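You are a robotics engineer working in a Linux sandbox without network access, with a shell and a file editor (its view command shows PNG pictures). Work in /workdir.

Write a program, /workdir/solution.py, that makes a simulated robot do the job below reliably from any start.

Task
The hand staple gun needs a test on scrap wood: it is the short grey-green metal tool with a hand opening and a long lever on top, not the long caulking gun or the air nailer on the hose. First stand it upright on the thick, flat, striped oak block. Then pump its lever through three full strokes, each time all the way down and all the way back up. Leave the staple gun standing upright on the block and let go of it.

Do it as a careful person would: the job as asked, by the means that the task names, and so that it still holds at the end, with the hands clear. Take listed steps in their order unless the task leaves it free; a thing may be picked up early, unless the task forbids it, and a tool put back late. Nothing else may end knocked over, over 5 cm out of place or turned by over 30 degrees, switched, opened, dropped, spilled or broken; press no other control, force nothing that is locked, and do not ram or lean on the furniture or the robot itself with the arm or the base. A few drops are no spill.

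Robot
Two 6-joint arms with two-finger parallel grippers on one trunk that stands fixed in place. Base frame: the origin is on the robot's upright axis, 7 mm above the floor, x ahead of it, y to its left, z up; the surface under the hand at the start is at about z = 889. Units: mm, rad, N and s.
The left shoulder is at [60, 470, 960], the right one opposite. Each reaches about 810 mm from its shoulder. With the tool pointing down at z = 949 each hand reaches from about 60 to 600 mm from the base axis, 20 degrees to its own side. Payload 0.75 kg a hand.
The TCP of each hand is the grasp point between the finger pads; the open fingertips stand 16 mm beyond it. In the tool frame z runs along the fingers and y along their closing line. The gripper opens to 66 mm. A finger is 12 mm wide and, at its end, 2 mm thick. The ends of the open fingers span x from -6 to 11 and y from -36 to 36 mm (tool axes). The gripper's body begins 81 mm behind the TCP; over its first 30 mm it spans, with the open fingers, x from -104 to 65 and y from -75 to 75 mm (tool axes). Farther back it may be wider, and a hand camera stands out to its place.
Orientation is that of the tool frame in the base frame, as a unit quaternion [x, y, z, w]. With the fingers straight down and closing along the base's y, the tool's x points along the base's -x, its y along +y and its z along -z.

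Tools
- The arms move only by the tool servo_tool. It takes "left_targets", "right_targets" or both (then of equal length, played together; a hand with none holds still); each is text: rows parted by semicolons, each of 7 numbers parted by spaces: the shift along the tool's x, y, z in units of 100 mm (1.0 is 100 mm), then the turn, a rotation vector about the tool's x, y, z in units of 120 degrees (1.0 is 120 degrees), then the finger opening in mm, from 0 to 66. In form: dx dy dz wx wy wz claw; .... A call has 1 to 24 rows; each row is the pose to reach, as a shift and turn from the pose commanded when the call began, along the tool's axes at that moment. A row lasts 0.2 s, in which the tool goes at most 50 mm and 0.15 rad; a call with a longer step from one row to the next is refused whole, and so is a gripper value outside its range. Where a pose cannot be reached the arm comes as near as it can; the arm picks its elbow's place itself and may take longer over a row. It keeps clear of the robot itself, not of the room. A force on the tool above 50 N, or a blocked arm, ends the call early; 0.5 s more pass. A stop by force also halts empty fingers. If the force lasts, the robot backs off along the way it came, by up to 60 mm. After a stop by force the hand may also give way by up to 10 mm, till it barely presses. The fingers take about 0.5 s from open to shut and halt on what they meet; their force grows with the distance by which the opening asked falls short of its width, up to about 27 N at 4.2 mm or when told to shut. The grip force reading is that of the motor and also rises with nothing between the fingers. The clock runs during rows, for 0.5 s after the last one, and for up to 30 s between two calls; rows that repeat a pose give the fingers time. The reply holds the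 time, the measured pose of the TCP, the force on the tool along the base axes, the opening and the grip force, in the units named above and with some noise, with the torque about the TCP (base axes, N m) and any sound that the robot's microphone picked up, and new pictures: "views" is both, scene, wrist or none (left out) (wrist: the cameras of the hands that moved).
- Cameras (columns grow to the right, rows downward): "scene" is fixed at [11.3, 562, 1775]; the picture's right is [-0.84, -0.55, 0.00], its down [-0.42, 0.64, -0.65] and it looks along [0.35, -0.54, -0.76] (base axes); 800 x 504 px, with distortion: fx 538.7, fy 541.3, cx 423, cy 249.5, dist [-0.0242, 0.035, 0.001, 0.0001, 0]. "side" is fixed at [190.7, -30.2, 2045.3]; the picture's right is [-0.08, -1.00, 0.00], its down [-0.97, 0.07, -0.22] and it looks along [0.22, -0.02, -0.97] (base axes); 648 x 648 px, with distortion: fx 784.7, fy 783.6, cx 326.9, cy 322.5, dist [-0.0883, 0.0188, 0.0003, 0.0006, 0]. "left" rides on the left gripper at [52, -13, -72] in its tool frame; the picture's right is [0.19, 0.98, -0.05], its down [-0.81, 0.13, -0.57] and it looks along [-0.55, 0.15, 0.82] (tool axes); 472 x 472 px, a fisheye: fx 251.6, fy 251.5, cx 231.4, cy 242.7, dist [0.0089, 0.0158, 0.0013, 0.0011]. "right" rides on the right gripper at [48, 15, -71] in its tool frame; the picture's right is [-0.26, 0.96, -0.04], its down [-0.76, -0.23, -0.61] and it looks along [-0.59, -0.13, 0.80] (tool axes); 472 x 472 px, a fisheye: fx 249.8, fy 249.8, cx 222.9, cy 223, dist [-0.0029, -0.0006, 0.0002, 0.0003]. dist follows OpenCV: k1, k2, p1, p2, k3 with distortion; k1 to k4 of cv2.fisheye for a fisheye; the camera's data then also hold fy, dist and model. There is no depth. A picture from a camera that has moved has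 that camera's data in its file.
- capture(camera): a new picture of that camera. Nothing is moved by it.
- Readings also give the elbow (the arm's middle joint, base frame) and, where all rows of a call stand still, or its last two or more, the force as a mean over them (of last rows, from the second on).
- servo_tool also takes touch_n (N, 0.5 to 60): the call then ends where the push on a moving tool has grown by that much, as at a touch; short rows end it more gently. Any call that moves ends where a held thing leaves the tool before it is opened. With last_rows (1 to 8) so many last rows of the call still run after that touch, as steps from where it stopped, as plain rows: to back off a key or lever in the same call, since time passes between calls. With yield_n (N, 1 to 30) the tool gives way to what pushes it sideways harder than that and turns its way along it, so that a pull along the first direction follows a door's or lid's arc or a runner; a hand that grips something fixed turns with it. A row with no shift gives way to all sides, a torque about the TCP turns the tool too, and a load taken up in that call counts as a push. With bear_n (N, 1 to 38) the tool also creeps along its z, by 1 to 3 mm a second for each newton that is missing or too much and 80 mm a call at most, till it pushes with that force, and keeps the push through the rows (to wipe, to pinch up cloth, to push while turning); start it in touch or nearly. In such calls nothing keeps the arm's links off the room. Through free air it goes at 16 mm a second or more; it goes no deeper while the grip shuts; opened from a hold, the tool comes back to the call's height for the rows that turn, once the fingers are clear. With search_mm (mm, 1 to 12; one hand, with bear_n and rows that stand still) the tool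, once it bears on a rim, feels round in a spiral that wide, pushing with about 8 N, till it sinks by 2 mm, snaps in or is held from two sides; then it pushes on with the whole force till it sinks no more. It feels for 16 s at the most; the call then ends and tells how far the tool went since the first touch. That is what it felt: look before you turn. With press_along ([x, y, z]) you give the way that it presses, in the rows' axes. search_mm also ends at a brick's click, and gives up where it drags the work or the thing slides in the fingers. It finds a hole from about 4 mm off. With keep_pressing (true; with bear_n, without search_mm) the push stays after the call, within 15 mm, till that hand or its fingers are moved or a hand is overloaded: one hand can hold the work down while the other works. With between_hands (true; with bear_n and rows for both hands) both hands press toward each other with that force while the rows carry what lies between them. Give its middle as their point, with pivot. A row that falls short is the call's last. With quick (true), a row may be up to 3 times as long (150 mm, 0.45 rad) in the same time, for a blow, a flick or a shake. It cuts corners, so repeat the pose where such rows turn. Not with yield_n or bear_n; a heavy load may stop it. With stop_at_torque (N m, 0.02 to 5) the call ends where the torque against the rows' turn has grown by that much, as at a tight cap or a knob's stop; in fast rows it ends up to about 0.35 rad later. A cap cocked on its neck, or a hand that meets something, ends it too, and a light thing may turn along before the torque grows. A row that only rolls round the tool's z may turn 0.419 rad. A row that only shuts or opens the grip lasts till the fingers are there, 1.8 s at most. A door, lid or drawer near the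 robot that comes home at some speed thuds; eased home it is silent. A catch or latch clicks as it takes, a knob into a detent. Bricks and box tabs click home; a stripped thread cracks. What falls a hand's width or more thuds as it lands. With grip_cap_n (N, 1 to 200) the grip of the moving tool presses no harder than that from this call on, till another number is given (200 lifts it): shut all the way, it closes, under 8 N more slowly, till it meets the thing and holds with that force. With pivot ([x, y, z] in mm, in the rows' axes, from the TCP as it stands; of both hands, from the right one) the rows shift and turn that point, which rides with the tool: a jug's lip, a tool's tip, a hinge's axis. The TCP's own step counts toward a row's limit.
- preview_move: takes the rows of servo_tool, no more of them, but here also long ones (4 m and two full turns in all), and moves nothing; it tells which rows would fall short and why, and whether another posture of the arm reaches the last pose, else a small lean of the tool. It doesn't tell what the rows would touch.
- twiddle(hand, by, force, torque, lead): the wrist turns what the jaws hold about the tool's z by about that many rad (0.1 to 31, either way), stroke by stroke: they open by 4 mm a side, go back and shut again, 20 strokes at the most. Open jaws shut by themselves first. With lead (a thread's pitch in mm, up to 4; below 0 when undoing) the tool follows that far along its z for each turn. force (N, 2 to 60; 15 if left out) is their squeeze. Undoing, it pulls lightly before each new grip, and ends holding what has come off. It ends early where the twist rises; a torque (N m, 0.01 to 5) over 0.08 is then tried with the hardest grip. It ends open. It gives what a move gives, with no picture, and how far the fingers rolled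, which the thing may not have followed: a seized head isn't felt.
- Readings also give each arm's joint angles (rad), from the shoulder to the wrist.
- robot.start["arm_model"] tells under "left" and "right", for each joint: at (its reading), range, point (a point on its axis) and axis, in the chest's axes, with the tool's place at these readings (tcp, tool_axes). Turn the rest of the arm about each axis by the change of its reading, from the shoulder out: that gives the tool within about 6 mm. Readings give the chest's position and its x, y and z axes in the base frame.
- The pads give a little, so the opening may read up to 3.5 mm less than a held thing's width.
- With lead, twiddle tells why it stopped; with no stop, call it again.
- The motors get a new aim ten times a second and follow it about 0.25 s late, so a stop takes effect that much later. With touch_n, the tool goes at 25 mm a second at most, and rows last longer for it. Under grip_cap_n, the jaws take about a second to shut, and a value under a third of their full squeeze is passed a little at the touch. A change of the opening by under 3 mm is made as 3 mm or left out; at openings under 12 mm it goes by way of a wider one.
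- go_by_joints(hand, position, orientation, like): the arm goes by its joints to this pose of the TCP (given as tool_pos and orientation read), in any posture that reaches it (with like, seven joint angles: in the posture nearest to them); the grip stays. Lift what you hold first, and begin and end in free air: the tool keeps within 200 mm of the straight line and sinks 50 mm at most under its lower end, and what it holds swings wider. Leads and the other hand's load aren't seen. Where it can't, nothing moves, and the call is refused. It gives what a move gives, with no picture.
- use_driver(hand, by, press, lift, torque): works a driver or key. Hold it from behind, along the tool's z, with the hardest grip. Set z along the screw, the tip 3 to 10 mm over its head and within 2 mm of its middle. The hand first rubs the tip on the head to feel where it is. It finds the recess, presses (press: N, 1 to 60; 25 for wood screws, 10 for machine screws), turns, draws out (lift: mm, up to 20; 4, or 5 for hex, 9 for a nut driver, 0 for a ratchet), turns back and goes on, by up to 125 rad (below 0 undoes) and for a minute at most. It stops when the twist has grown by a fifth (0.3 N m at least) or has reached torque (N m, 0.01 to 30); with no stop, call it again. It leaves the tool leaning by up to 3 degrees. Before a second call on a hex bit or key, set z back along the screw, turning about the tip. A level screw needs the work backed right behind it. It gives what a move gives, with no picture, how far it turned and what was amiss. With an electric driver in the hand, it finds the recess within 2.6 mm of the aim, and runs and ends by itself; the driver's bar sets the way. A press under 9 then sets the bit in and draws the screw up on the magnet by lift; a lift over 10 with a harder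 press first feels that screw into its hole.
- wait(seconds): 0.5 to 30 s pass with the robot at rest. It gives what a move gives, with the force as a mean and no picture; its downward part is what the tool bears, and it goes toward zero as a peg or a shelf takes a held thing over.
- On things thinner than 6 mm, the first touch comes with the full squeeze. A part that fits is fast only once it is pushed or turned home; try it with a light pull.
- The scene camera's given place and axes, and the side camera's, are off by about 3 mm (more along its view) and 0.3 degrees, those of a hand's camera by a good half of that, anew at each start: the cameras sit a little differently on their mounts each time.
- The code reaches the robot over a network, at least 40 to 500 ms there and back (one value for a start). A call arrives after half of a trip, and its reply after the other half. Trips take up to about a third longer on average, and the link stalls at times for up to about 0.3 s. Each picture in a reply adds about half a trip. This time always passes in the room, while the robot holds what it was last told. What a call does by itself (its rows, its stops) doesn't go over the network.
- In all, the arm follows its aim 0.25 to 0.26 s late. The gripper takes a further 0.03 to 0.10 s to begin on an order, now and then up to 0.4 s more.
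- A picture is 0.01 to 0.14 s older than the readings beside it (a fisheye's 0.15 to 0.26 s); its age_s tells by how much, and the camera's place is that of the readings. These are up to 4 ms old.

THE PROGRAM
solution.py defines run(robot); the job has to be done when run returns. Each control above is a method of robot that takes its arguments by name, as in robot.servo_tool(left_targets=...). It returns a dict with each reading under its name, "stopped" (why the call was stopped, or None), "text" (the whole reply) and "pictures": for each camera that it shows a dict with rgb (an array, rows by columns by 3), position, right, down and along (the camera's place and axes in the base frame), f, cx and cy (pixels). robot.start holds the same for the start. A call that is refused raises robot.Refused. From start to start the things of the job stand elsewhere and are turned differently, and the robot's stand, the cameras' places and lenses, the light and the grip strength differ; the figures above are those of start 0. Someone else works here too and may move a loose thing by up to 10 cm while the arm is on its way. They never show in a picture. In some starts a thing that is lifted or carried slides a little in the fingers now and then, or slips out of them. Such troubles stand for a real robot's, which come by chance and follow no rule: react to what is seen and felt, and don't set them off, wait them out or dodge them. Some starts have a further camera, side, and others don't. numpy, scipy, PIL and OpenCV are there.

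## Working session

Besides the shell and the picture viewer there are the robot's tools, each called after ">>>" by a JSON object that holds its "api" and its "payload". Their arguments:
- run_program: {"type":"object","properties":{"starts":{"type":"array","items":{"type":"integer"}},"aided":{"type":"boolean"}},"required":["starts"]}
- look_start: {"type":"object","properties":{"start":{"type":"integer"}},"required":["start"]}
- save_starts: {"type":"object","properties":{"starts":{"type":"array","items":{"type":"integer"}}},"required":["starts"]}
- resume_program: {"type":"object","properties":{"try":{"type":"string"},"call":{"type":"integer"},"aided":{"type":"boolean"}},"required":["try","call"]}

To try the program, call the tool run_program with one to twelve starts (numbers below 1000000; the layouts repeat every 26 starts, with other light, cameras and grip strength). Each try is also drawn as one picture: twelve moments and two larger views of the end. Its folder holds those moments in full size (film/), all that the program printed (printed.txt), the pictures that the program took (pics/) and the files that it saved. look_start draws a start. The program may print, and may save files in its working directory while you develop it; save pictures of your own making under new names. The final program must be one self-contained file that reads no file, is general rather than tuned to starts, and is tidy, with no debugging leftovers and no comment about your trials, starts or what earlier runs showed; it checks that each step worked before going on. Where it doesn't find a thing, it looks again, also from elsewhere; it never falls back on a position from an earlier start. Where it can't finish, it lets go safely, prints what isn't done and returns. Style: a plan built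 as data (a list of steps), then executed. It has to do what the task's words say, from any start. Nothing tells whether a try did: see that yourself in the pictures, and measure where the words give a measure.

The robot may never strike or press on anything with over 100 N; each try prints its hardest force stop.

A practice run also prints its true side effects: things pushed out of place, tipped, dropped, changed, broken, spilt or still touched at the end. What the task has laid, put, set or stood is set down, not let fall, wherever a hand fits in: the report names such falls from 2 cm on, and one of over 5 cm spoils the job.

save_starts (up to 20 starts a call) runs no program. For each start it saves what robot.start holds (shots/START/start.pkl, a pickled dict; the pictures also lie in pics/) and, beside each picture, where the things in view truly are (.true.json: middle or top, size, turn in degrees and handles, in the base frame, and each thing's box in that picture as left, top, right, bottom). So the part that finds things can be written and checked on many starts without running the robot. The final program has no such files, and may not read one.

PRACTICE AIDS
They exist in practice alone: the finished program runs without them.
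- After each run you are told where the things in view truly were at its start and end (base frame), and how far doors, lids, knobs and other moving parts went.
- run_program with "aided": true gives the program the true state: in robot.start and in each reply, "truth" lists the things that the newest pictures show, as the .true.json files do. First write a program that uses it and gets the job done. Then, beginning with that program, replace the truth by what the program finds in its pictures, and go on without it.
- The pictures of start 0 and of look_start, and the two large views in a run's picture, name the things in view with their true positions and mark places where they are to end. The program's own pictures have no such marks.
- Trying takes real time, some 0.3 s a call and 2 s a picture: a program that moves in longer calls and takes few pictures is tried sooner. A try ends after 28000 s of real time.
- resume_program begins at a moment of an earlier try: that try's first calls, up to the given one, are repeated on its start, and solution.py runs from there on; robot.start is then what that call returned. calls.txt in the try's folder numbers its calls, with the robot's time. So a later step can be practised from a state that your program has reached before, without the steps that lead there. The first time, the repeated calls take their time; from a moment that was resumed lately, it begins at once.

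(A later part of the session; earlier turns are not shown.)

```bash
cd /workdir && cat src/a_geom.py src/b_arm.py src/e_act.py
```

```text
"""Stand the staple gun on the oak block and pump its lever three times.

The gun, the block and the things near them are found by fitting box models to the edges in the
pictures.  From what is seen a plan is built as a list of steps and then executed.  Every step
checks its own result; where one fails, the robot lets go, looks again and plans anew.

Lengths are in mm and angles in rad.  A pose is a 4 x 4 matrix.
"""
from contextlib import suppress
from dataclasses import dataclass, replace
from functools import cached_property, lru_cache, wraps
from itertools import product
from operator import itemgetter

import cv2
import numpy as np
from scipy.spatial import cKDTree
from scipy.spatial.transform import Rotation

DEG = np.pi / 180
UP = np.array([0.0, 0.0, 1.0])


# ---------------------------------------------------------------- poses

def turn(axis, angle):
    """Pose (or stack of poses) that turns about the axis 'x', 'y' or 'z'."""
    angle = np.asarray(angle, float)
    i, j = {"x": (1, 2), "y": (2, 0), "z": (0, 1)}[axis]
    pose = np.tile(np.eye(4), angle.shape + (1, 1))
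    pose[..., i, i] = pose[..., j, j] = np.cos(angle)
    pose[..., j, i] = np.sin(angle)
    pose[..., i, j] = -np.sin(angle)
    return pose


def shift(x=0.0, y=0.0, z=0.0):
    """Pose (or stack of poses) that only shifts."""
    offset = np.stack(np.broadcast_arrays(x, y, z), -1)
    pose = np.tile(np.eye(4), offset.shape[:-1] + (1, 1))
    pose[..., :3, 3] = offset
    return pose


def nudged(pose, step):
    """The pose shifted by step[:3] and turned in place by the rotation vector step[3:]."""
    new = pose.copy()
    new[:3, 3] += step[:3]
    new[:3, :3] = cv2.Rodrigues(np.array(step[3:6], float))[0] @ pose[:3, :3]
    return new


def step_between(first, second):
    """The step with which `nudged` makes the second pose of the first."""
    rotation = Rotation.from_matrix(second[:3, :3] @ first[:3, :3].T).as_rotvec()
    return np.r_[second[:3, 3] - first[:3, 3], rotation]


def apart(first, second):
    """How far poses are apart, with a turn counting as the way of a point 90 mm off its axis."""
    return np.sqrt((((first - second) * [64, 64, 64, 1]) ** 2).sum((-1, -2)))


def inverse(pose):
    return np.linalg.inv(pose)


def place(pose, points):
    """Points given in the pose's own frame, in the frame around it."""
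    points = np.asarray(points, float)
    if pose.ndim == 2:
        return points @ pose[:3, :3].T + pose[:3, 3]
    return points @ np.swapaxes(pose[..., :3, :3], -1, -2) + pose[..., None, :3, 3]


def length(vectors):
    return np.linalg.norm(vectors, axis=-1)


def unit(vectors):
    return vectors / (length(vectors)[..., None] + 1e-9)


def wrapped(angle):
    return (angle + np.pi) % (2 * np.pi) - np.pi


def yaw_of(pose):
    return np.arctan2(pose[..., 1, 0], pose[..., 0, 0])


def tilt_of(pose):
    return np.arccos(np.clip(pose[..., 2, 2], -1, 1))


def standing(x, y, z, yaw):
    return shift(x, y, z) @ turn("z", yaw)


# ---------------------------------------------------------------- shapes

def box(x, y, z, rounding=0.5, frame=np.eye(4)):
    """A box between the given bounds as (pose of its middle, half sizes, edge rounding)."""
    bounds = np.array([x, y, z], float)
    return frame @ shift(*bounds.mean(1)), np.ptp(bounds, axis=1) / 2, rounding


class Shape:
    """A solid made of rounded boxes, with sample points along their edges."""

    def __init__(self, boxes, spacing):
        self.boxes = [(inverse(pose), half) for pose, half, _ in boxes]
        rows = []
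        for number, (pose, half, rounding) in enumerate(boxes):
            axes, inner = pose[:3, :3].T, half - rounding
            for i, one, other in product(range(3), (-1, 1), (-1, 1)):
                j, k = (i + 1) % 3, (i + 2) % 3
                count = max(1, round(2 * inner[i] / spacing))
                middle = pose[:3, 3] + one * inner[j] * axes[j] + other * inner[k] * axes[k]
                for along in ((np.arange(count) + 0.5) / count * 2 - 1) * inner[i]:
                    rows.append([*(middle + along * axes[i]), *axes[i], *(one * axes[j]),
                                 *(other * axes[k]), rounding, number])
        rows = np.array(rows)
        self.points, self.tangents, self.face_a, self.face_b = np.split(rows[:, :12], 4, axis=1)
        self.rounding, self.owner = rows[:, 12:13], rows[:, 13]
        self.middle = (self.points.min(0) + self.points.max(0)) / 2

    def distance(self, points):
        """Distance of the points from the solid, below zero inside it."""
        nearest = np.inf
        for to_box, half in self.boxes:
            excess = np.abs(place(to_box, points)) - half
            nearest = np.minimum(nearest, length(np.maximum(excess, 0)) + np.minimum(excess.max(-1), 0))
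        return nearest

    def crossed(self, points, rays, owner=-1):
        """Whether the solid lies ahead of each point on its ray, and whether behind it."""
        ahead, behind = np.zeros((2, len(points)), bool)
        for number, (to_box, half) in enumerate(self.boxes):
            start, way = place(to_box, points), rays @ to_box[:3, :3].T + 1e-9
            first, second = (-half - start) / way, (half - start) / way
            enter, leave = np.minimum(first, second).max(1), np.maximum(first, second).min(1)
            hit = (enter < leave) & (owner != number)
            ahead |= hit & (leave > 0)
            behind |= hit & (enter < 0)
        return ahead, behind

    def edges(self, eye):
        """Edges seen from the eye: points, tangents, outward normals, and which are outline."""
        sight = unit(eye - self.points)
        facing_a, facing_b = (self.face_a * sight).sum(1) > 0, (self.face_b * sight).sum(1) > 0
        rim, corner = facing_a != facing_b, unit(self.face_a + self.face_b)
        across = unit(np.cross(self.tangents, sight))
        across *= np.sign((across * corner).sum(1, keepdims=True))
        normals = np.where(rim[:, None], across, corner)
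        points = self.points + self.rounding * normals
        hidden, backed = self.crossed(points + 1.2 * normals, sight, self.owner)
        seen = (facing_a | facing_b) & ~hidden & (np.abs((self.tangents * sight).sum(1)) < 0.93)
        return points[seen], self.tangents[seen], across[seen], (rim & ~backed)[seen]


# The gun's frame: origin under the middle of its base, x toward its head, z up.  All shapes have
# their usual size here; the size that they have in this room is fitted.
LEVER_TRAVEL = 24 * DEG
BLOCK_HALF = np.array([130.0, 100.0])
BLOCK_HEIGHT = 38.0


def lever_frame(pressed):
    """Frame at the lever's hinge; the lever lies along its -x."""
    return shift(46.8, 0, 109.5) @ turn("y", 18 * DEG - pressed)


@lru_cache(maxsize=None)
def gun_shape(pressed=0.0):
    return Shape([box((-87.5, 87.5), (-15, 15), (0, 25), 1),
                  box((39.5, 87.5), (-15, 15), (21, 115), 3),
                  box((-87.5, -69), (-15, 15), (21, 72), 1),
                  box((-87.5, 36), (-15, 15), (67, 89), 4.5),
                  box((-146, -9), (-12.5, 12.5), (-5, 5), 3, lever_frame(pressed))], 6)


BLOCK = Shape([box((-130, 130), (-100, 100), (0, BLOCK_HEIGHT), 1.5)], 9)
BOARD = Shape([box((-160, 160), (-10, 10), (12, 114))], 9)
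CRADLE = Shape([box((-140, 140), (-60, 60), (0, 12))]
               + [box((x - 15, x + 15), (y - 15, y + 15), (10, 61))
                  for x, y in product((-115, 115), (-26, 26))], 9)
STAND = Shape([box((-260, 190), (-620, 620), (785, 860))], 20)


# ---------------------------------------------------------------- the arms' build

SIDES = ("left", "right")
OPEN = 66.0
RESERVE = 12.0                          # by which the wrist stays short of the arm's full stretch


def frustum(first, second, count=(3, 3, 5)):
    """Points that fill the solid between two rectangles, each (x0, x1, y0, y1, z)."""
    return np.array([(x, y, z) for x0, x1, y0, y1, z in np.linspace(first, second, count[2])
                     for x, y in product(np.linspace(x0, x1, count[0]), np.linspace(y0, y1, count[1]))])


def finger_parts(opening):
    inner = opening / 2
    tip, knee = (-4, 9, inner, inner + 3, 16), (-16, 20, inner + 3, inner + 42, -40)
    root = (-20, 24, inner + 4, inner + 42, -81)
    return [part * [1, sign, 1] for sign in (-1, 1)
            for part in (frustum(tip, knee, (3, 2, 7)), frustum(knee, root, (4, 2, 4)))]


def corner_angle(first, second, opposite):
    """The angle between two sides of a triangle."""
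    return np.arccos(np.clip((first ** 2 + second ** 2 - opposite ** 2) / (2 * first * second), -1, 1))


class Arm:
    """Kinematics and outline of one arm.  All its six angles count right-handed."""

    def __init__(self, start, side):
        model = start["arm_model"][side]
        points = np.array(model["point"]) + start["chest position"]
        self.side = side
        self.shoulder = points[1]
        upper = points[3] - points[1]
        self.upper, self.fore = length(upper), length(points[5] - points[3])
        self.tool = length(np.array(model["tcp"]) - model["point"][5])
        outward = np.cross(model["axis"][1], UP)
        self.crook = np.arctan2(upper @ outward, upper[2]) - model["at"][1]
        self.limits = np.delete(np.array(model["range"]), 2, 0)
        self.signs = np.where([1, 0, 0, 1, 0, 1], np.sign(model["axis"][0][2]), 1)
        camera = inverse(self.pose(start)) @ camera_pose(start["pictures"][side])
        self.body = [place(camera, frustum((-10, 10, -10, 10, 0), (-10, 10, -10, 10, -20), (3, 3, 3))),
                     frustum((-25, 25, -75, 75, -81), (-25, 25, -75, 75, -105), (4, 11, 2)),
                     frustum((-30, 30, -35, 35, -105), (-30, 30, -35, 35, -220)),
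                     frustum((-104, -58, -23, 23, -81), (-104, -25, -23, 23, -135), (8, 3, 5))]
        self.hull = np.vstack(finger_parts(OPEN) + self.body)

    def pose(self, reply):
        pose = shift(*reply[self.side + "_tool_pos"])
        pose[:3, :3] = Rotation.from_quat(reply[self.side + "_orientation"]).as_matrix()
        return pose

    def angles(self, reply):
        return np.delete(reply[self.side + "_joint angles"], 2) * self.signs

    def frames(self, angles):
        """Poses of the upper arm, the forearm and the tool."""
        waist, lift, elbow, roll, bend, twist = np.moveaxis(angles, -1, 0)
        upper = shift(*self.shoulder) @ turn("z", waist) @ turn("y", lift + self.crook)
        fore = upper @ shift(z=self.upper) @ turn("y", elbow - self.crook)
        wrist = fore @ shift(z=self.fore) @ turn("z", roll) @ turn("y", bend) @ turn("z", twist)
        return upper, fore, wrist @ shift(z=self.tool)

    def to_wrist(self, poses):
        return poses[..., :3, 3] - self.tool * poses[..., :3, 2] - self.shoulder

    def solve(self, poses):
        """Joint angles for tool poses."""
        wrist = self.to_wrist(poses)
        a, b, span = self.upper, self.fore, length(wrist)
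        waist, slope = np.arctan2(wrist[..., 1], wrist[..., 0]), np.arccos(wrist[..., 2] / span)
        lift = slope - corner_angle(a, span, b) - self.crook
        fore = slope + corner_angle(b, span, a)
        rest = turn("y", -fore) @ turn("z", -waist) @ poses
        return np.stack([waist, lift, fore - lift, np.arctan2(rest[..., 1, 2], rest[..., 0, 2]), tilt_of(rest),
                         np.arctan2(rest[..., 2, 1], -rest[..., 2, 0])], -1)

    def within_reach(self, poses, reserve=RESERVE):
        """Tool poses leaned about the TCP just as far as the arm's length asks for, and that lean."""
        outward, along = poses[..., :3, 3] - self.shoulder, poses[..., :3, 2]
        allowed = corner_angle(length(outward), self.tool, self.upper + self.fore - reserve)
        lean = np.maximum(np.arccos(np.clip((unit(outward) * along).sum(-1), -1, 1)) - allowed, 0)
        turns = Rotation.from_rotvec((unit(np.cross(along, outward)) * lean[..., None]).reshape(-1, 3))
        leaned = poses.copy()
        leaned[..., :3, :3] = turns.as_matrix().reshape(*lean.shape, 3, 3) @ poses[..., :3, :3]
        return leaned, lean

    def lifted(self, pose, ways):
        """The tool pose moved up.  Where the arm is too short for that, it first leans and then draws in."""
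        first = np.minimum(ways, 60)
        poses = shift(z=ways - first) @ self.within_reach(shift(z=first) @ pose)[0]
        wrist = self.to_wrist(poses)
        level = wrist * [1, 1, 0]
        allowed = np.sqrt(np.maximum((self.upper + self.fore - RESERVE) ** 2 - wrist[..., 2] ** 2, 0))
        return shift(*(unit(level) * np.minimum(allowed - length(level), 0)[..., None]).T) @ poses

    def strain(self, poses, margin=0.15):
        """The lean that tool poses need; infinite near a joint's limit or a straight wrist."""
        leaned, lean = self.within_reach(poses)
        angles = self.solve(leaned)
        to_limit = np.minimum(angles - self.limits[:, 0], self.limits[:, 1] - angles).min(-1)
        return np.where((to_limit > margin) & (angles[..., 4] > margin + 0.15), lean, np.inf)

    def with_shoulder_at(self, poses, lift):
        """Tool poses shifted outward or inward until the shoulder has that angle."""
        wrist = self.to_wrist(poses)
        level, rise = wrist * [1, 1, 0], wrist[..., 2] - self.upper * np.cos(lift + self.crook)
        reach = self.upper * np.sin(lift + self.crook) + np.sqrt(np.maximum(self.fore ** 2 - rise ** 2, 0))
        return shift(*(unit(level) * reach[..., None] - level).T) @ poses

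    def leverage(self, poses):
        """The elbow's distance from the line from shoulder to TCP.

        Where it is short, the joints' friction reads as a large force and may stop the arm."""
        span = np.minimum(length(self.to_wrist(poses)), self.upper + self.fore - RESERVE)
        reach, along = poses[..., :3, 3] - self.shoulder, poses[..., :3, 2]
        dip = np.arcsin(unit(reach - self.tool * along)[..., 2]) - np.arcsin(unit(reach)[..., 2])
        return self.upper * np.sin(corner_angle(self.upper, span, self.fore) + dip)

    def link_parts(self, angles):
        upper, fore, _ = self.frames(angles)
        return [place(frame, frustum((-28, 28, -32, 32, 0), (-28, 28, -32, 32, size), (2, 2, 9)))
                for frame, size in ((upper, self.upper), (fore, self.fore))]

    def visible_parts(self, reply, camera):
        """Convex pieces of the arm that may hide things from the named camera."""
        pose, fingers = self.pose(reply), finger_parts(reply[self.side + "_opening"])
        if camera == self.side:
            return [place(pose, part) for part in fingers]
        return [place(pose, part) for part in fingers + self.body] + self.link_parts(self.angles(reply))


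# ---------------------------------------------------------------- moving

# By how much the shoulder (for each metre of reach) and the elbow hang under their commands
# while they yield and while they lift, with the hand empty and with the gun in it.
SAGS = {False: np.array([(0.5, 0.0), (4.8, 0.6)]) * DEG, True: np.array([(2.2, 0.0), (4.9, 1.1)]) * DEG}


class Stopped(Setback):
    """The robot ended a move early."""


def resumed(move):
    """Take a move up again a few times if it is stopped: the joints' friction alone can do that."""
    @wraps(move)
    def persisting(*arguments):
        for _ in range(3):
            with suppress(Stopped):
                return move(*arguments)
        return move(*arguments)
    return persisting


class Hand(Arm):
    """Moves one arm.  Goals are true poses: the arm's sag and the error of its readings are made up for."""

    def __init__(self, rig, side):
        super().__init__(rig.reply, side)
        self.rig, self.command, self.opening = rig, self.pose(rig.reply), OPEN
        self.skew = np.eye(4)           # the tool's true pose in the frame in which it is read
        self.grasp = None               # how the hand holds the gun

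    @property
    def read(self):
        return self.pose(self.rig.reply)

    @property
    def actual(self):
        return self.read @ self.skew

    @property
    def gap(self):
        return self.rig.reply[self.side + "_opening"]

    @property
    def force(self):
        return length(self.rig.reply[self.side + "_wrist_force"])

    @property
    def tip(self):
        return self.actual[:3, 3] + fingertip(self.actual)

    def lowest(self, poses):
        return place(poses, self.hull)[..., 2].min(-1)

    def park(self, goal):
        """Go to a pose high in free air, and there into the usual posture with an exactly known command."""
        with suppress(Stopped):
            self.swing(shift(z=-16) @ goal)
        with suppress(Setback):
            reply = self.rig.call("go_by_joints", hand=self.side, position=goal[:3, 3].tolist(),
                                  orientation=Rotation.from_matrix(goal[:3, :3]).as_quat().tolist(),
                                  like=np.insert(self.solve(goal) * self.signs, 2, 0).tolist())
            self.command = self.read if reply["stopped"] else goal
        if apart(self.read, goal) > 80:
            raise Setback(f"the {self.side} arm is stuck")

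    def drive(self, commands, pace):
        """Run through commanded poses at up to `pace` mm a row."""
        poses, previous = [], self.command
        for command in commands:
            step = step_between(previous, command)
            count = int(max(length(step[:3]) / pace, length(step[3:]) / min(pace / 130, 0.12))) + 1
            poses += [nudged(previous, step * (k + 1) / count) for k in range(count)]
            previous = command
        poses = self.within_reach(np.array(poses), 5.0)[0]
        for part in np.array_split(poses, -(-len(poses) // 24)):
            steps = inverse(self.command) @ part
            rows = np.c_[steps[:, :3, 3] / 100, Rotation.from_matrix(steps[:, :3, :3]).as_rotvec() / (120 * DEG),
                         np.full(len(part), self.opening)]
            text = "; ".join(" ".join(f"{value:.6f}" for value in row) for row in rows)
            reply = self.rig.call("servo_tool", **{self.side + "_targets": text})
            if reply["stopped"] or "out of reach" in reply["text"]:
                self.command = self.read
                raise Stopped(f"the {self.side} arm did not get there: {reply['stopped'] or 'out of reach'}")
            self.command = part[-1]

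    def push(self, goal):
        """A short move against something: the command keeps the lead that it has."""
        self.drive([nudged(goal @ inverse(self.skew), step_between(self.read, self.command))], 8)

    def follow(self, goals, pace=15, slack=2.5):
        """Go through the goals, but up to `slack` mm farther out if that spares the shoulder a lift."""
        yielding, lifting = SAGS[self.grasp is not None]
        commands, previous, share = [], self.solve(self.read), None
        for goal in self.within_reach(np.array(goals) @ inverse(self.skew), 7.0)[0]:
            angles, kept = self.solve(goal), self.with_shoulder_at(goal, previous[1])
            resting = apart(kept, goal) < (slack if angles[1] < previous[1] else 1.0)
            angles = np.clip(self.solve(kept) if resting else angles, *(self.limits + [0.04, -0.04]).T)
            last_share, share = share, 1.0 * (angles < previous)[1:3]
            if resting:
                share[0] = 0.3 + 0.4 * share[1]
            sag = (yielding + share * (lifting - yielding)) * [length(goal[:2, 3] - self.shoulder[:2]) / 1000, 1]
            reversing = last_share is None or abs(share[0] - last_share[0]) > 0.5
            commands += [self.frames(stage - np.pad(sag, (1, 3)))[2] for stage in [previous] * bool(reversing) + [angles]]
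            previous = angles
        self.drive(commands, pace)

    @resumed
    def settle(self, goal, tolerance):
        """Go to the goal and correct until the readings agree with it."""
        trim = np.zeros(3)
        for _ in range(4):
            self.follow([shift(*trim) @ goal])
            miss = goal[:3, 3] - self.actual[:3, 3]
            if length(miss) < tolerance:
                return
            trim += np.clip(0.8 * miss, -6, 6)
        if length(miss) > tolerance + 4:
            raise Setback(f"the {self.side} hand is held up")

    @resumed
    def swing(self, goal):
        """Go through free air by the joints, no lower than the two ends of the way."""
        ends = self.within_reach(np.array([self.read, goal @ inverse(self.skew)]))[0]
        poses = self.frames(np.linspace(*self.solve(ends), int(apart(*ends) / 30) + 2))[2]
        dip = np.linspace(*self.lowest(ends), len(poses)) - self.lowest(poses)
        self.follow((shift(z=np.maximum(dip, 0)) @ poses @ self.skew)[1:], 40)

    def way_up(self, pose, height):
        """Poses that lead from this one up until all of the hand is above that height."""
        ways = np.arange(0.0, 240, 4)
        way = ways[np.argmax(np.minimum(self.lowest(self.lifted(pose, ways)), height))]
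        return self.lifted(pose, np.linspace(0, way, int(way / 20) + 2)[1:])

    @resumed
    def rise(self, height):
        if self.lowest(self.actual) < height - 6:
            self.follow(self.way_up(self.actual, height), 20, 8)

    @resumed
    def set_fingers(self, opening):
        if opening != self.opening or not opening - 5 < self.gap < opening + 40:
            self.opening = opening
            self.drive([self.command] * 3, 10)


class Rig:
    """The robot with its latest readings, its hands and its cameras."""

    def __init__(self, robot):
        self.robot, self.reply = robot, robot.start
        self.hands = {side: Hand(self, side) for side in SIDES}
        self.fixed_cameras = [name for name in robot.start["pictures"] if name not in SIDES]
        self.last_views = {}

    def call(self, control, **arguments):
        try:
            self.reply = getattr(self.robot, control)(**arguments)
        except self.robot.Refused as refusal:
            raise Setback(f"{control} was refused: {refusal}") from refusal
        return self.reply

    def views(self, cameras):
        """New pictures.  Each camera is expected to be off its given pose as it was the last time."""
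        self.call("wait", seconds=0.5)
        views = []
        for name in cameras:
            parts = [part for hand in self.hands.values() for part in hand.visible_parts(self.reply, name)]
            view = View(name, self.robot.capture(camera=name)["pictures"][name], parts)
            if name in self.last_views:
                last = self.last_views[name]
                travel = length(step_between(last.given, view.given) / np.repeat([300, 1], 3))
                view.pose = view.expected = view.given @ inverse(last.given) @ last.pose
                view.doubt *= 0.1 if travel < 0.003 else min(0.45 + travel, 1)
            views.append(view)
        return views

    def learn(self, views):
        """Keep the cameras' fitted poses; a hand is off its readings as its camera is."""
        for view in views:
            self.last_views[view.name] = view
            if view.on_hand:
                hand = self.hands[view.name]
                hand.skew = inverse(hand.read) @ view.pose @ inverse(view.given) @ hand.read
```

```bash
cd /workdir && cat src/c_vision.py; cat exp/hooks.py; cat build.sh lg.sh chk.py
```

```text
# ---------------------------------------------------------------- seeing

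# A picture's tone has three channels: log brightness, red against green, and green against blue.
# A tint says in which direction of these a thing differs from the bench.
TINTS = {"steel": np.array([-0.25, -1.0, 0.0], np.float32), "wood": np.array([0.0, 0.6, 0.7], np.float32)}


def camera_pose(picture):
    pose = shift(*picture["position"])
    pose[:3, :3] = np.transpose([picture["right"], picture["down"], picture["along"]])
    return pose


def blur(image, sigma):
    return cv2.GaussianBlur(image, (0, 0), sigma)


def gradients(image):
    return cv2.Sobel(image, cv2.CV_32F, 1, 0) / 8, cv2.Sobel(image, cv2.CV_32F, 0, 1) / 8


def sample(image, pixels):
    """The image's values at a two-dimensional array of pixels, zero outside it."""
    pixels = np.clip(pixels, -50, 3000).astype(np.float32)
    return cv2.remap(image, pixels[..., 0], pixels[..., 1], cv2.INTER_LINEAR)


@dataclass
class Thing:
    shape: Shape
    tint: str
    pose: np.ndarray
    size: float
    loose: bool = False                 # not known to rest on a surface
    stretch: tuple = (1.0, 1.0, 1.0)

    def to_room(self, points):
        return place(self.pose, np.asarray(points) * self.size * self.stretch)

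    def to_own(self, points):
        return place(inverse(self.pose), points) / self.size / self.stretch

    def distance(self, points):
        return self.shape.distance(self.to_own(points)) * self.size

    @property
    def middle(self):
        return self.to_room(self.shape.middle)

    def moved(self, step, pivot=None):
        """The thing shifted, and turned about the pivot or else its middle."""
        about = shift(*(self.middle if pivot is None else pivot))
        return replace(self, pose=nudged(about, np.asarray(step, float)) @ inverse(about) @ self.pose)

    def zoomed(self, eye, factor):
        """The larger and farther thing that looks the same from the eye."""
        step = np.r_[(self.pose[:3, 3] - eye) * (factor - 1), 0, 0, 0]
        return replace(self, pose=nudged(self.pose, step), size=self.size * factor)


class View:
    """One picture, prepared for matching.  `pose` is the camera's `given` pose as corrected."""

    def __init__(self, name, picture, robot_parts):
        self.name, self.picture, self.on_hand = name, picture, name in SIDES
        self.given = self.pose = self.expected = camera_pose(picture)
        self.doubt = np.repeat([6.0, 3 * DEG] if self.on_hand else [3.5, 0.3 * DEG], 3)
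        red, green, blue = np.moveaxis(np.log(blur(picture["rgb"].astype(np.float32), 0.6) + 14), 2, 0)
        self.tone = np.dstack([(red + green + blue) / 3, 3 * blur(red - green, 0.7), 1.5 * blur(green - blue, 0.7)])
        clear = np.ones(red.shape, np.uint8)
        for part in robot_parts:
            pixels = self.project(part[unit(part - self.eye) @ self.pose[:3, 2] > 0.2])
            if len(pixels) > 2:
                cv2.fillConvexPoly(clear, cv2.convexHull(pixels.round().astype(np.int32)), 0)
        if self.on_hand:
            rows, columns = np.indices(red.shape)
            clear[np.hypot(columns - picture["cx"], rows - picture["cy"]) > 0.56 * len(red)] = 0
        self.clear = cv2.erode(clear, np.ones((5, 5), np.uint8), borderValue=0).astype(np.float32)
        self.maps = {}

    @property
    def eye(self):
        return self.pose[:3, 3]

    def project(self, points):
        lens, k = self.picture, self.picture["dist"]
        x, y, z = np.moveaxis((points - self.eye) @ self.pose[:3, :3], -1, 0)
        radius = np.hypot(x, y) + 1e-9
        if lens["model"] == "fisheye":
            angle = np.arctan2(radius, z)
            a2 = np.minimum(angle ** 2, 2)
            gain = angle * (1 + a2 * (k[0] + a2 * (k[1] + a2 * (k[2] + a2 * k[3])))) / radius
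            u, v = x * gain, y * gain
        else:
            z = np.maximum(z, 0.2 * radius)
            x, y, r2 = x / z, y / z, np.minimum((radius / z) ** 2, 1.2)
            gain = 1 + r2 * (k[0] + r2 * (k[1] + r2 * k[4]))
            u = x * gain + 2 * k[2] * x * y + k[3] * (r2 + 2 * x * x)
            v = y * gain + k[2] * (r2 + 2 * y * y) + 2 * k[3] * x * y
        return np.stack([lens["f"] * u + lens["cx"], lens["fy"] * v + lens["cy"]], -1)

    def edge_map(self, tint):
        """At half size: the direction of edges (as doubled angles) and of the rise in the tint."""
        if tint not in self.maps:
            dx, dy = gradients(blur(self.tone, 0.8))
            energy = (dx * dx + dy * dy).sum(2) + 0.04 ** 2
            tx, ty = dx @ TINTS[tint], dy @ TINTS[tint]
            steepness = np.sqrt(tx * tx + ty * ty + 0.05 ** 2)
            layers = np.dstack([(dx * dx - dy * dy).sum(2) / energy, 2 * (dx * dy).sum(2) / energy,
                                tx / steepness, ty / steepness]) * self.clear[..., None]
            self.maps[tint] = np.ascontiguousarray(blur(layers, 1.3)[::2, ::2])
        return self.maps[tint]

    def outline(self, thing, others=()):
        """The thing's visible edges: points, pixels, normals in the picture, weights, is-outline.

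        A normal is a pixel long, or from close by as long as a millimetre looks."""
        points, tangents, normals, outer = thing.shape.edges(thing.to_own(self.eye))
        points, along, out = thing.to_room([points, points + tangents, points + normals])
        pixels, along, out = self.project(np.array([points, along, out]))
        across = unit((along - pixels)[:, ::-1] * [1, -1])
        across *= np.sign(((out - pixels) * across).sum(1, keepdims=True))
        across *= np.maximum(self.picture["f"] / length(points - self.eye), 1)[:, None]
        weights = np.minimum(length(along - pixels), 1.0) * np.where(outer, 1.0, 0.35)
        for other in others:
            own = other.to_own(points)
            weights[other.shape.crossed(own, unit(other.to_own(self.eye) - own))[0]] = 0
        keep = (weights > 0) & (unit(points - self.eye) @ self.pose[:3, 2] > 0.15)
        return points[keep], pixels[keep], across[keep], weights[keep], outer[keep]

    def match(self, thing, offsets, others=()):
        """How well the thing's edges match the picture when shifted by each of the pixel offsets."""
        _, pixels, across, weights, outer = self.outline(thing, others)
        if len(pixels) < 8:
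            return np.zeros(offsets.shape[:2])
        cells, (nx, ny) = (pixels / 2).round().astype(int), unit(across).T
        corner = cells.min(0)
        template = np.zeros((*(np.ptp(cells, axis=0)[::-1] + 1), 4), np.float32)
        np.add.at(template, tuple((cells - corner).T[::-1]),
                  weights[:, None] * np.c_[nx * nx - ny * ny, 2 * nx * ny, -nx * outer, -ny * outer])
        offsets = np.clip(offsets / 2, -150, 150)
        low = np.floor(offsets.min((0, 1)))
        size = (np.ceil(offsets.max((0, 1))) - low).astype(int) + template.shape[1::-1] + 1
        window = cv2.warpAffine(self.edge_map(thing.tint), np.c_[np.eye(2), -corner - low], tuple(size),
                                flags=cv2.INTER_NEAREST)
        scores = sum(cv2.matchTemplate(a, b, cv2.TM_CCORR) for a, b in zip(cv2.split(window), cv2.split(template)))
        return sample(scores, offsets - low) / (weights.sum() + 10)

    def nearest_edges(self, pixels, across, reach):
        """For each pixel the offset along its normal to the likeliest edge, and how clear that is."""
        steps = np.arange(-np.ceil(2 * reach) - 2, np.ceil(2 * reach) + 3)
        line = pixels[:, None] + steps[None, :, None] * across[:, None]
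        tangent = (across[:, ::-1] * [1, -1])[:, None]
        before, on, after = (sample(self.tone, line + k * tangent) for k in (-1.5, 0, 1.5))
        profile = (before + on + after) / 3
        slope = length(profile[:, 2:] - profile[:, :-2]) / 2
        askew = length(after - before)[:, 2:-2] / 3
        left, peak, right = slope[:, :-2], slope[:, 1:-1], slope[:, 2:]
        clarity = peak ** 2 / (peak ** 2 + 3 * askew ** 2 + 0.03 ** 2) * ((peak > left) & (peak >= right))
        clarity *= sample(self.clear, line[:, 2:-2])
        where = steps[2:-2] + np.clip(0.5 * (right - left) / (np.abs(2 * peak - left - right) + 1e-6), -0.5, 0.5)
        best = np.arange(len(pixels)), np.argmax(clarity * np.exp(-0.5 * (where / reach) ** 2), 1)
        return where[best], clarity[best]

    def evidence(self, thing, others=()):
        """Weight of the thing's outline that is found in the picture, and weight that is in view."""
        _, pixels, across, weights, outer = self.outline(thing, others)
        if not outer.any():
            return np.zeros(2)
        pixels, weights = pixels[outer], weights[outer] * sample(self.clear, pixels[None, outer])[0]
        offsets, clarity = self.nearest_edges(pixels, across[outer], 1.5)
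        return np.array([weights @ (np.minimum(1.4 * clarity, 1) * np.exp(-0.5 * (offsets / 1.3) ** 2)),
                         weights.sum()])


def support(views, thing, others=()):
    """Share of the thing's outline, as far as it is in view, that the pictures confirm."""
    found, in_view = sum(view.evidence(thing, others) for view in views)
    return found / (in_view + 3)


def without(things, thing):
    return [other for other in things if other is not thing]


def adjust(views, things, fixed=(), reaches=(4, 3, 2, 1.5, 1.5), level=0.0, cameras=True):
    """Fit things and camera poses to the edges by least squares; return the fitted things.

    `fixed` things only serve to set the cameras.  With `level`, the common height and size of
    the things are fitted too, the height within about that much."""
    things = list(things)
    doubts = [[level, level / 600]]
    for thing in things:
        doubts.append([30, 30, 30, 0.15, 0.15, 0.3] if thing.loose else [30, 30, 0, 0, 0, 0.3])
        doubts.append([0.004 if level else 0] * 3)
    doubts = np.concatenate(doubts + [view.doubt * cameras for view in views]) + 1e-6
    first_view, change = 2 + 9 * len(things), np.zeros(len(doubts))
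    change[first_view:] = cameras * np.ravel([step_between(view.expected, view.pose) for view in views])
    for reach in reaches:
        normal, pull = np.diag(doubts ** -2), -change / doubts ** 2
        everything = [*things, *fixed]
        for (v, view), (t, thing) in product(enumerate(views), enumerate(everything)):
            points, pixels, across, weights, _ = view.outline(thing, without(everything, thing))
            if len(points) < 8:
                continue
            offsets, clarity = view.nearest_edges(pixels, across, reach)
            weights = weights * clarity * np.maximum(1 - (offsets / (1.8 * reach)) ** 2, 0) ** 2 / (0.5 * reach) ** 2
            slope = (((view.project(points + np.eye(3)[:, None]) - pixels) * across).sum(2) / length(across) ** 2).T
            rows = np.zeros((len(points), len(doubts)))
            rows[:, first_view + 6 * v:first_view + 6 * v + 6] = -np.c_[slope, np.cross(points - view.eye, slope)]
            if t < len(things):
                growth = (slope @ thing.pose[:3, :3]) * place(inverse(thing.pose), points)
                rows[:, 0], rows[:, 1] = slope[:, 2], growth.sum(1)
                rows[:, 2 + 9 * t:11 + 9 * t] = np.c_[slope, np.cross(points - thing.middle, slope), growth]
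            normal += rows.T @ (rows * weights[:, None])
            pull += rows.T @ (weights * offsets)
        step = np.linalg.solve(normal, pull)
        change += step
        for t, thing in enumerate(things):
            own = step[2 + 9 * t:11 + 9 * t]
            things[t] = replace(thing.moved(own[:6] + [0, 0, step[0], 0, 0, 0]), size=thing.size * (1 + step[1]),
                                stretch=thing.stretch * (1 + own[6:]))
        for view, own in zip(views, step[first_view:].reshape(-1, 6)):
            view.pose = nudged(view.pose, own)
    return things


def square(radius, spacing):
    """A square grid of two-dimensional offsets."""
    steps = np.arange(-np.ceil(radius / spacing), np.ceil(radius / spacing) + 1) * spacing
    return np.stack(np.meshgrid(steps, steps, indexing="ij"), -1)


def best_cell(scores):
    return np.unravel_index(np.argmax(scores), scores.shape)


def best_step(views, things, others, pivot, doubt):
    """The step about the pivot, within the doubt, that lays the things best on the edges; its match."""
    chance, probes = np.random.default_rng(0), []
    for view, thing in product(views, things):
        parts = view.outline(thing, without([*things, *others], thing))
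        near = sample(view.clear, parts[1][:, None] + square(20, 20).reshape(-1, 2)).any(1) if len(parts[1]) else []
        chosen = chance.permutation(np.flatnonzero(near))[:110]
        if len(chosen) >= 8:
            points, pixels, across, weights, outer = (part[chosen] for part in parts)
            motions = np.array([step[:3] + np.cross(step[3:], points - pivot) for step in np.diag(doubt)])
            slopes = (view.project(points + motions) - view.project(points - motions)) / 2
            nx, ny = unit(across).T
            wanted = np.c_[nx * nx - ny * ny, 2 * nx * ny, -nx * outer, -ny * outer] * weights[:, None]
            probes.append((view.edge_map(thing.tint), pixels, slopes.reshape(6, -1), wanted / (weights.sum() + 10)))
    trials = np.vstack([np.zeros(6), chance.normal(size=(9000, 6))])
    for spread in (0.3, 0.18, 0.1, 0.05, 0.0):
        scores = -0.008 * length(trials) ** 2
        for edge_map, pixels, slopes, wanted in probes:
            edges = sample(edge_map, (pixels + (trials @ slopes).reshape(len(trials), -1, 2)) / 2)
            scores += edges.reshape(len(trials), -1) @ wanted.astype(np.float32).ravel()
        elite = trials[np.argsort(-scores)[:60]]
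        trials = np.vstack([elite, np.repeat(elite, 30, 0) + spread * chance.normal(size=(1800, 6))])
    return trials[0] * doubt, scores.max()


def aim(view, things, others=()):
    """Set the camera, within its doubt, so that known things match best; return the match."""
    view.pose = view.expected
    step, score = best_step([view], things, others, view.eye, view.doubt)
    view.pose = nudged(view.pose, -step)
    return score


def likely_spots(views, thing, count):
    """Places on the bench, at the height of the thing's middle, where its tint stands out."""
    grid = square(700, 10)[38:106] + [600, 0]
    points = np.dstack([grid, np.full(grid.shape[:2], thing.middle[2])])
    width = np.ptp(thing.shape.points, axis=0)[:2].min() / 60 + 1.3
    scores = 0
    for view in views:
        pixels = view.project(points)
        clear, tint = sample(view.clear, pixels), sample(blur(view.tone @ TINTS[thing.tint], 2), pixels)
        if clear.any():
            tint = np.clip(tint - np.median(tint[clear > 0]), -0.15, 0.6) * clear
            around = blur(tint, 3 * width) / (blur(clear, 3 * width) + 0.01)
            scores = scores + blur(tint - around * clear, width)
    scores = scores + np.zeros(grid.shape[:2], np.float32)
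    peaks = scores == cv2.dilate(scores, np.ones((9, 9)))
    return grid[peaks][np.argsort(-scores[peaks])[:count]]


def scan(views, thing, spots, radius, turns, others=(), count=4):
    """The best few distinct (match, thing) for the thing turned and moved to near the spots."""
    grid = np.pad(square(radius, 3), ((0, 0), (0, 0), (0, 1)))
    found = []
    for spot, angle in product(spots, turns):
        trial = thing.moved([*(spot - thing.middle[:2]), 0, 0, 0, angle])
        scores = sum(view.match(trial, view.project(trial.middle + grid) - view.project(trial.middle), others)
                     for view in views)
        found.append((scores.max(), trial.moved([*grid[best_cell(scores)], 0, 0, 0])))
    distinct = []
    for score, trial in sorted(found, key=lambda pair: -pair[0]):
        if len(distinct) < count and all(apart(trial.pose, kept.pose) > 28 for _, kept in distinct):
            distinct.append((score, trial))
    return distinct


def find(views, thing, spots, radius, turns, others=(), **freedom):
    """The thing, fitted where it matches the views best near the spots, and its match."""
    fitted = [adjust(views, [trial], others, cameras=False, **freedom)[0]
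              for _, trial in scan(views, thing, spots, radius, turns, others)]
    scores = [np.mean([view.match(trial, square(1, 1), others).max() for view in views])
              + support(views, trial, others) for trial in fitted]
    return fitted[np.argmax(scores)], max(scores)


HALF_TURN, FULL_TURN = np.arange(0, 180, 5) * DEG, np.arange(0, 360, 7.5) * DEG


def find_work(lead, views):
    """Find block and gun in the lead view, then their distance and size with the other views."""
    lead.pose = lead.expected
    found = []
    for height in range(680, 1130, 55):
        block = Thing(BLOCK, "wood", shift(z=height), 1.0)
        found.append(find([lead], block, likely_spots([lead], block, 6), 60, HALF_TURN, level=20))
    block, _ = max(found, key=itemgetter(1))
    block = block.zoomed(lead.eye, 1 / block.size)
    gun = Thing(gun_shape(), "steel", shift(z=block.pose[2, 3]), 1.0)
    gun, _ = find([lead], gun, likely_spots([lead], gun, 6), 55, FULL_TURN, [block])
    options = [[gun.zoomed(lead.eye, size), block.zoomed(lead.eye, size)] for size in np.arange(0.88, 1.13, 0.02)]
    things = max(options, key=lambda option: sum(aim(view, option) for view in without(views, lead)))
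    for view in without(views, lead):
        aim(view, things)
    gun, block = adjust(views, things, reaches=(5, 4, 3, 2, 2, 1.5), level=40)
    gun, _ = find(views, gun, [gun.middle[:2], *likely_spots(views, gun, 2)], 45, FULL_TURN, [block])
    return adjust(views, [gun, block], reaches=(3, 2, 1.5, 1.5), level=20)


def around(thing):
    """Spots to which the thing may have been moved."""
    return thing.middle[:2] + square(80, 80).reshape(-1, 2)


def set_cameras(views, things, others=()):
    for view in views:
        view.pose = view.expected
        if view.on_hand and things:
            aim(view, things, others)


def find_work_again(views, gun, block):
    """Find block and gun when their size and the bench's height are known."""
    set_cameras(views, [])
    block, _ = find(views, block, around(block), 45, HALF_TURN)
    set_cameras(views, [block])
    block, = adjust(views, [block])
    found = []
    for height in block.pose[2, 3] + np.array([0, BLOCK_HEIGHT * block.size]):
        trial = replace(gun, shape=gun_shape(), pose=shift(z=height), loose=False)
        found.append(find(views, trial, [*around(gun), *likely_spots(views, trial, 4)], 45, FULL_TURN, [block]))
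    gun, _ = max(found, key=itemgetter(1))
    set_cameras(views, [gun, block])
    return adjust(views, [gun, block])


def find_brink(views, gun, block):
    """Frame on the bench's front edge, its x pointing onto the bench."""
    height, near = block.pose[2, 3], block.middle[0]
    depths, lengths = np.arange(-330.0, 0), np.arange(-250.0, 600, 5)
    grid = np.stack(np.broadcast_arrays(depths[:, None], lengths, 0.0), -1)
    edge_maps = []
    for view in views:
        pixels = view.project(STAND.points[unit(STAND.points - view.eye) @ view.pose[:3, 2] > 0.2]) / 2
        edge_maps.append(view.edge_map("wood").copy())
        if len(pixels) > 2 and not view.on_hand:
            cv2.fillConvexPoly(edge_maps[-1], cv2.convexHull(pixels.astype(np.int32)), 0)
    best = -np.inf, None
    for angle in np.arange(-20, 20.1, 0.25) * DEG:
        frame, scores = standing(near, block.middle[1], height, angle), 0
        points = place(frame, grid)
        for view, edge_map in zip(views, edge_maps):
            pixels = view.project(points)
            nx, ny = np.moveaxis(unit(np.gradient(pixels, axis=1))[..., ::-1] * [1, -1], -1, 0)
            edges = sample(edge_map, pixels / 2)
            along = (edges[..., 0] * (nx * nx - ny * ny) + edges[..., 1] * 2 * nx * ny).mean(1)
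            scores = scores + np.sqrt(np.maximum(along, 0) + 0.01)
        scores = scores - 0.5 * np.array([scores[min(k + 18, 300):k + 80].max() for k in range(len(scores))])
        scores[depths > place(inverse(frame), gun.middle)[0]] = -9
        if scores.max() > best[0]:
            best = scores.max(), frame @ shift(depths[np.argmax(scores)])
    return best[1]


def find_clutter(views, gun, block, brink):
    """The board and the cradle that it stands on, as far as the pictures confirm them."""
    known = [gun, block]
    grid = gun.middle + np.pad(square(330, 110).reshape(-1, 2), ((0, 0), (0, 1)))
    spots = [spot[:2] for spot in grid if place(inverse(brink), spot)[0] > 150
             and length(spot[:2] - block.middle[:2]) > 150 and 100 < length(spot - gun.middle) < 400]
    for shape in (BOARD, CRADLE):
        thing = Thing(shape, "wood", shift(z=block.pose[2, 3]), block.size)
        thing, _ = find(views, thing, spots, 57, HALF_TURN, known)
        if support(views, thing, known) > 0.3:
            known.append(thing)
            spots = thing.middle[:2] + square(80, 80).reshape(-1, 2)
    return known[2:]


def lever_angle(views, gun):
    """How far the pictures show the lever to be pressed."""
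    angles = np.arange(-4, 29, 2) * DEG
    return angles[np.argmax([support(views, replace(gun, shape=gun_shape(angle))) for angle in angles])]


# ---- development hooks
import pickle as _pk, time as _time, traceback as _tb
np.set_printoptions(suppress=True,precision=1,linewidth=250)
HIDE=True; _run=run; _T={}; _N=[0]; _LOG=[]; _OUT=[None]
def _log(*a):
    print(_N[0],*a,file=_OUT[0],flush=True)
def _gname(g): return '%s%s x%d p%d%s'%(g.hand.side[0].upper(),'',g.pose[0,3],round(np.arcsin(g.pose[0,2])/DEG),'f' if g.pose[1,1]<0 else '')
def _tr():
    g=_T.get('staple gun'); l=_T.get('staple gun lever',{})
    return '' if not g else '| T %s y%.1f t%s lev %s'%(np.array(g['centre']),g['yaw'],g.get('tilt',0),l.get('now'))
class _Rec:
    def __init__(s,r): s.r=r; s.start=r.start; s.Refused=r.Refused; s.note('start',{},r.start)
    def note(s,n,k,rep):
        for t in rep.get('truth',[]): _T[t['name']]=t
        _LOG.append((n,k,{**rep,'pictures':{c:{a:b for a,b in p.items() if a!='rgb'} for c,p in rep.get('pictures',{}).items()}}))
    def __getattr__(s,n):
        def f(**k):
            rep=getattr(s.r,n)(**k); _N[0]+=1; s.note(n,k,rep); return rep
        return f
def _wrap(cls,name,before=None,after=None):
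    old=getattr(cls,name)
    def new(self,*a,**k):
        if before: before(self,*a,**k)
        try: r=old(self,*a,**k)
        except Setback as e:
            if not hasattr(e,'seen'): e.seen=1; _log('!! SETBACK in',name,str(e)[:130])
            raise
        finally:
            if after: after(self,*a,**k)
        return r
    new.__name__=name; setattr(cls,name,new)
_D=[1,1,1,DEG,DEG,DEG]
_G=[None]
def _bfollow(h,goals,*a,**k): _G[0]=np.array(goals).reshape(-1,4,4)[-1]
def _adrive(h,*a,**k):
    F=np.array(h.rig.reply[h.side+'_wrist_force']); o=unit((h.read[:3,3]-h.shoulder)*[1,1,0]); R=np.array([o,np.cross(UP,o),UP])
    _log('    mv',h.side[0],'z%.1f'%h.actual[2,3],'' if _G[0] is None else 'e%d,%d,%d'%tuple((R@(h.actual[:3,3]-_G[0][:3,3])).round()),'d%d'%h.leverage(h.read),'L%d'%(h.command[2,3]-h.read[2,3]),'F%d,%d,%d'%tuple(R@F),'g%.0f'%h.gap,_tr()); _G[0]=None
def _alook(j,*a,**k):
    r=j.room
    if r is None: return
    V=list(j.rig.last_views.values()); g=r.gun; o=''
    if 'staple gun' in _T:
        t=_T['staple gun']; o='err %s %.1f'%(g.to_room([0,0,57.5])-t['centre'],wrapped(yaw_of(g.pose)-t['yaw']*DEG)/DEG)
    _log('  look',g.pose[:3,3],'y%.1f r%.1f p%.1f'%(yaw_of(g.pose)/DEG,g.pose[2,1]/DEG,-g.pose[2,0]/DEG),o,'sup',' '.join('%s%.2f/%d'%(v.name[:2],support([v],g,[r.block]),v.evidence(g,[r.block])[1]) for v in V),'blk %.2f lv%d'%(support(V,r.block,[g]),round(j.lever_angle()/DEG)),'skew',step_between(j.hand.read,j.hand.actual)/_D if j.hand else '',_tr())
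_wrap(Hand,'drive',after=_adrive); _wrap(Hand,'follow',before=_bfollow); _wrap(Hand,'push',before=_bfollow)
_wrap(Job,'plan')
for _n in ('look','survey'): _wrap(Job,_n,after=_alook)
for _n in ('take','slide','lift_over','reach_lever','press_down','let_up','finish','let_go','lower','get_clear','set_down','bear_down','stand_up','search'):
    if hasattr(Job,_n): _wrap(Job,_n,before=lambda j,*a,_n=_n,**k:_log('STEP',_n,*[_gname(x) if isinstance(x,Grasp) else np.r_[x[:3,3],yaw_of(x)/DEG] if isinstance(x,np.ndarray) and x.shape==(4,4) else '' for x in a],'cpu %.0f'%_time.process_time()))
def run(robot):
    _OUT[0]=_OUT[0] or open('log.txt','w')
    if 'left' not in robot.start['pictures']:
        for c in ('scene','side','left','right'):
            try: robot.start['pictures'].update(robot.capture(camera=c)['pictures'])
            except robot.Refused: pass
    if HIDE and int(robot.start['pictures']['scene']['f']*10)%2: robot.start['pictures'].pop('side',None); _log('NO SIDE')
    try: _run(_Rec(robot))
    except Exception: _log(_tb.format_exc()); raise
    finally:
        print(' / '.join(l.strip().replace('!! SETBACK in ','').replace('did not get there: ','')
.replace('drive the ','').replace(' arm stopped in row','').replace(' hand): the force on the tool passed its limit at','').replace('the staple gun','gun')[:48] for l in open('log.txt') if '!!' in l)[:400])
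        if type(robot).__name__!='Replay': _pk.dump(_LOG,open('rec.pkl','wb'))
#!/bin/sh
# ./build.sh -> dev build with hooks ; ./build.sh final -> clean
cd /workdir; if [ "$1" = final ]; then cat src/*.py > solution.py; else cat src/*.py exp/hooks.py $1 > solution.py; fi; python -c "import ast;ast.parse(open('solution.py').read())"
#!/bin/sh
# lg.sh RUN [from to]
sed -E 's/ +/ /g; s/\[ /[/g; s/ \]/]/g; s/\.([] ])/\1/g; s/ lev -?0\.0$//; s/ r-?0.0 p-?0.0//; s/ cpu [0-9]+//' /workdir/runs/$1/log.txt | awk -v a=${2:-0} -v b=${3:-99999} '($1+0>=a && $1+0<=b) || $1!~/^[0-9]+$/' | awk '{i=index($0,"| T"); if(i){t=substr($0,i); if(t==p) $0=substr($0,1,i-1); p=t}; print}'
from dev import *
import re
for pat in sys.argv[1:]:
  for d in sorted(glob.glob('runs/'+pat),key=lambda d:(d[:8],int(d.split('start')[1]))):
    L=pickle.load(open(d+'/rec.pkl','rb')); T={}; peaks=[]; cur=0; tilt=0; hi=0; Fm=0; moved=[]; last={}
    for i,(n,k,rep) in enumerate(L):
        for t in rep.get('truth',[]):
            o=T.get(t['name'])
            if o and t['name'] in ('staple gun','oak worktop offcut','plywood shelf','shelf cradle','nozzle cap','caulking gun','brad nailer') and length(np.subtract(o['centre'],t['centre']))>6 and (t['name']!='staple gun' or min(last['left_opening'],last['right_opening'],rep.get('left_opening',66),rep.get('right_opening',66))>60): moved.append((i,t['name'][:12],round(length(np.subtract(o['centre'],t['centre'])))))
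            T[t['name']]=t
        if 'left_opening' in rep: last=rep
        if 'staple gun lever' not in T: continue
        a=T['staple gun lever']['now']; g=T['staple gun']
        if a>20 and n!='capture': Fm=max(Fm,*[length(rep[s+'_wrist_force']) for s in SIDES])
        cur=max(cur,a)
        if a<0.3:
            if cur>4: peaks.append(cur)
            cur=0
        tilt=max(tilt,g.get('tilt',0))
        if 'oak worktop offcut' in T: hi=max(hi,g['foot_top_z'][0]-T['oak worktop offcut']['foot_top_z'][0])
    if not T: print(d,'no truth'); continue
    b=T['oak worktop offcut']; G=standing(*g['centre'][:2],0,g['yaw']*DEG); B=standing(*b['centre'][:2],0,b['yaw']*DEG)
    m=(np.array(b['size'][:2])/2-np.abs(place(inverse(B)@G,FOOTPRINT*g['size'][0]/175)[:,:2])).min()
    log=open(d+'/log.txt').read()
    print(d[5:],'t%d'%last['time_s'],'peaks',peaks,'F%d'%Fm,'margin %d'%m,'tilt end %d max %d'%(g.get('tilt',0),tilt),'hi %d'%hi,'takes',log.count('STEP take'),'surveys',log.count('STEP get_clear'),'side' if 'side' in L[0][2]['pictures'] else '',moved or '')
```

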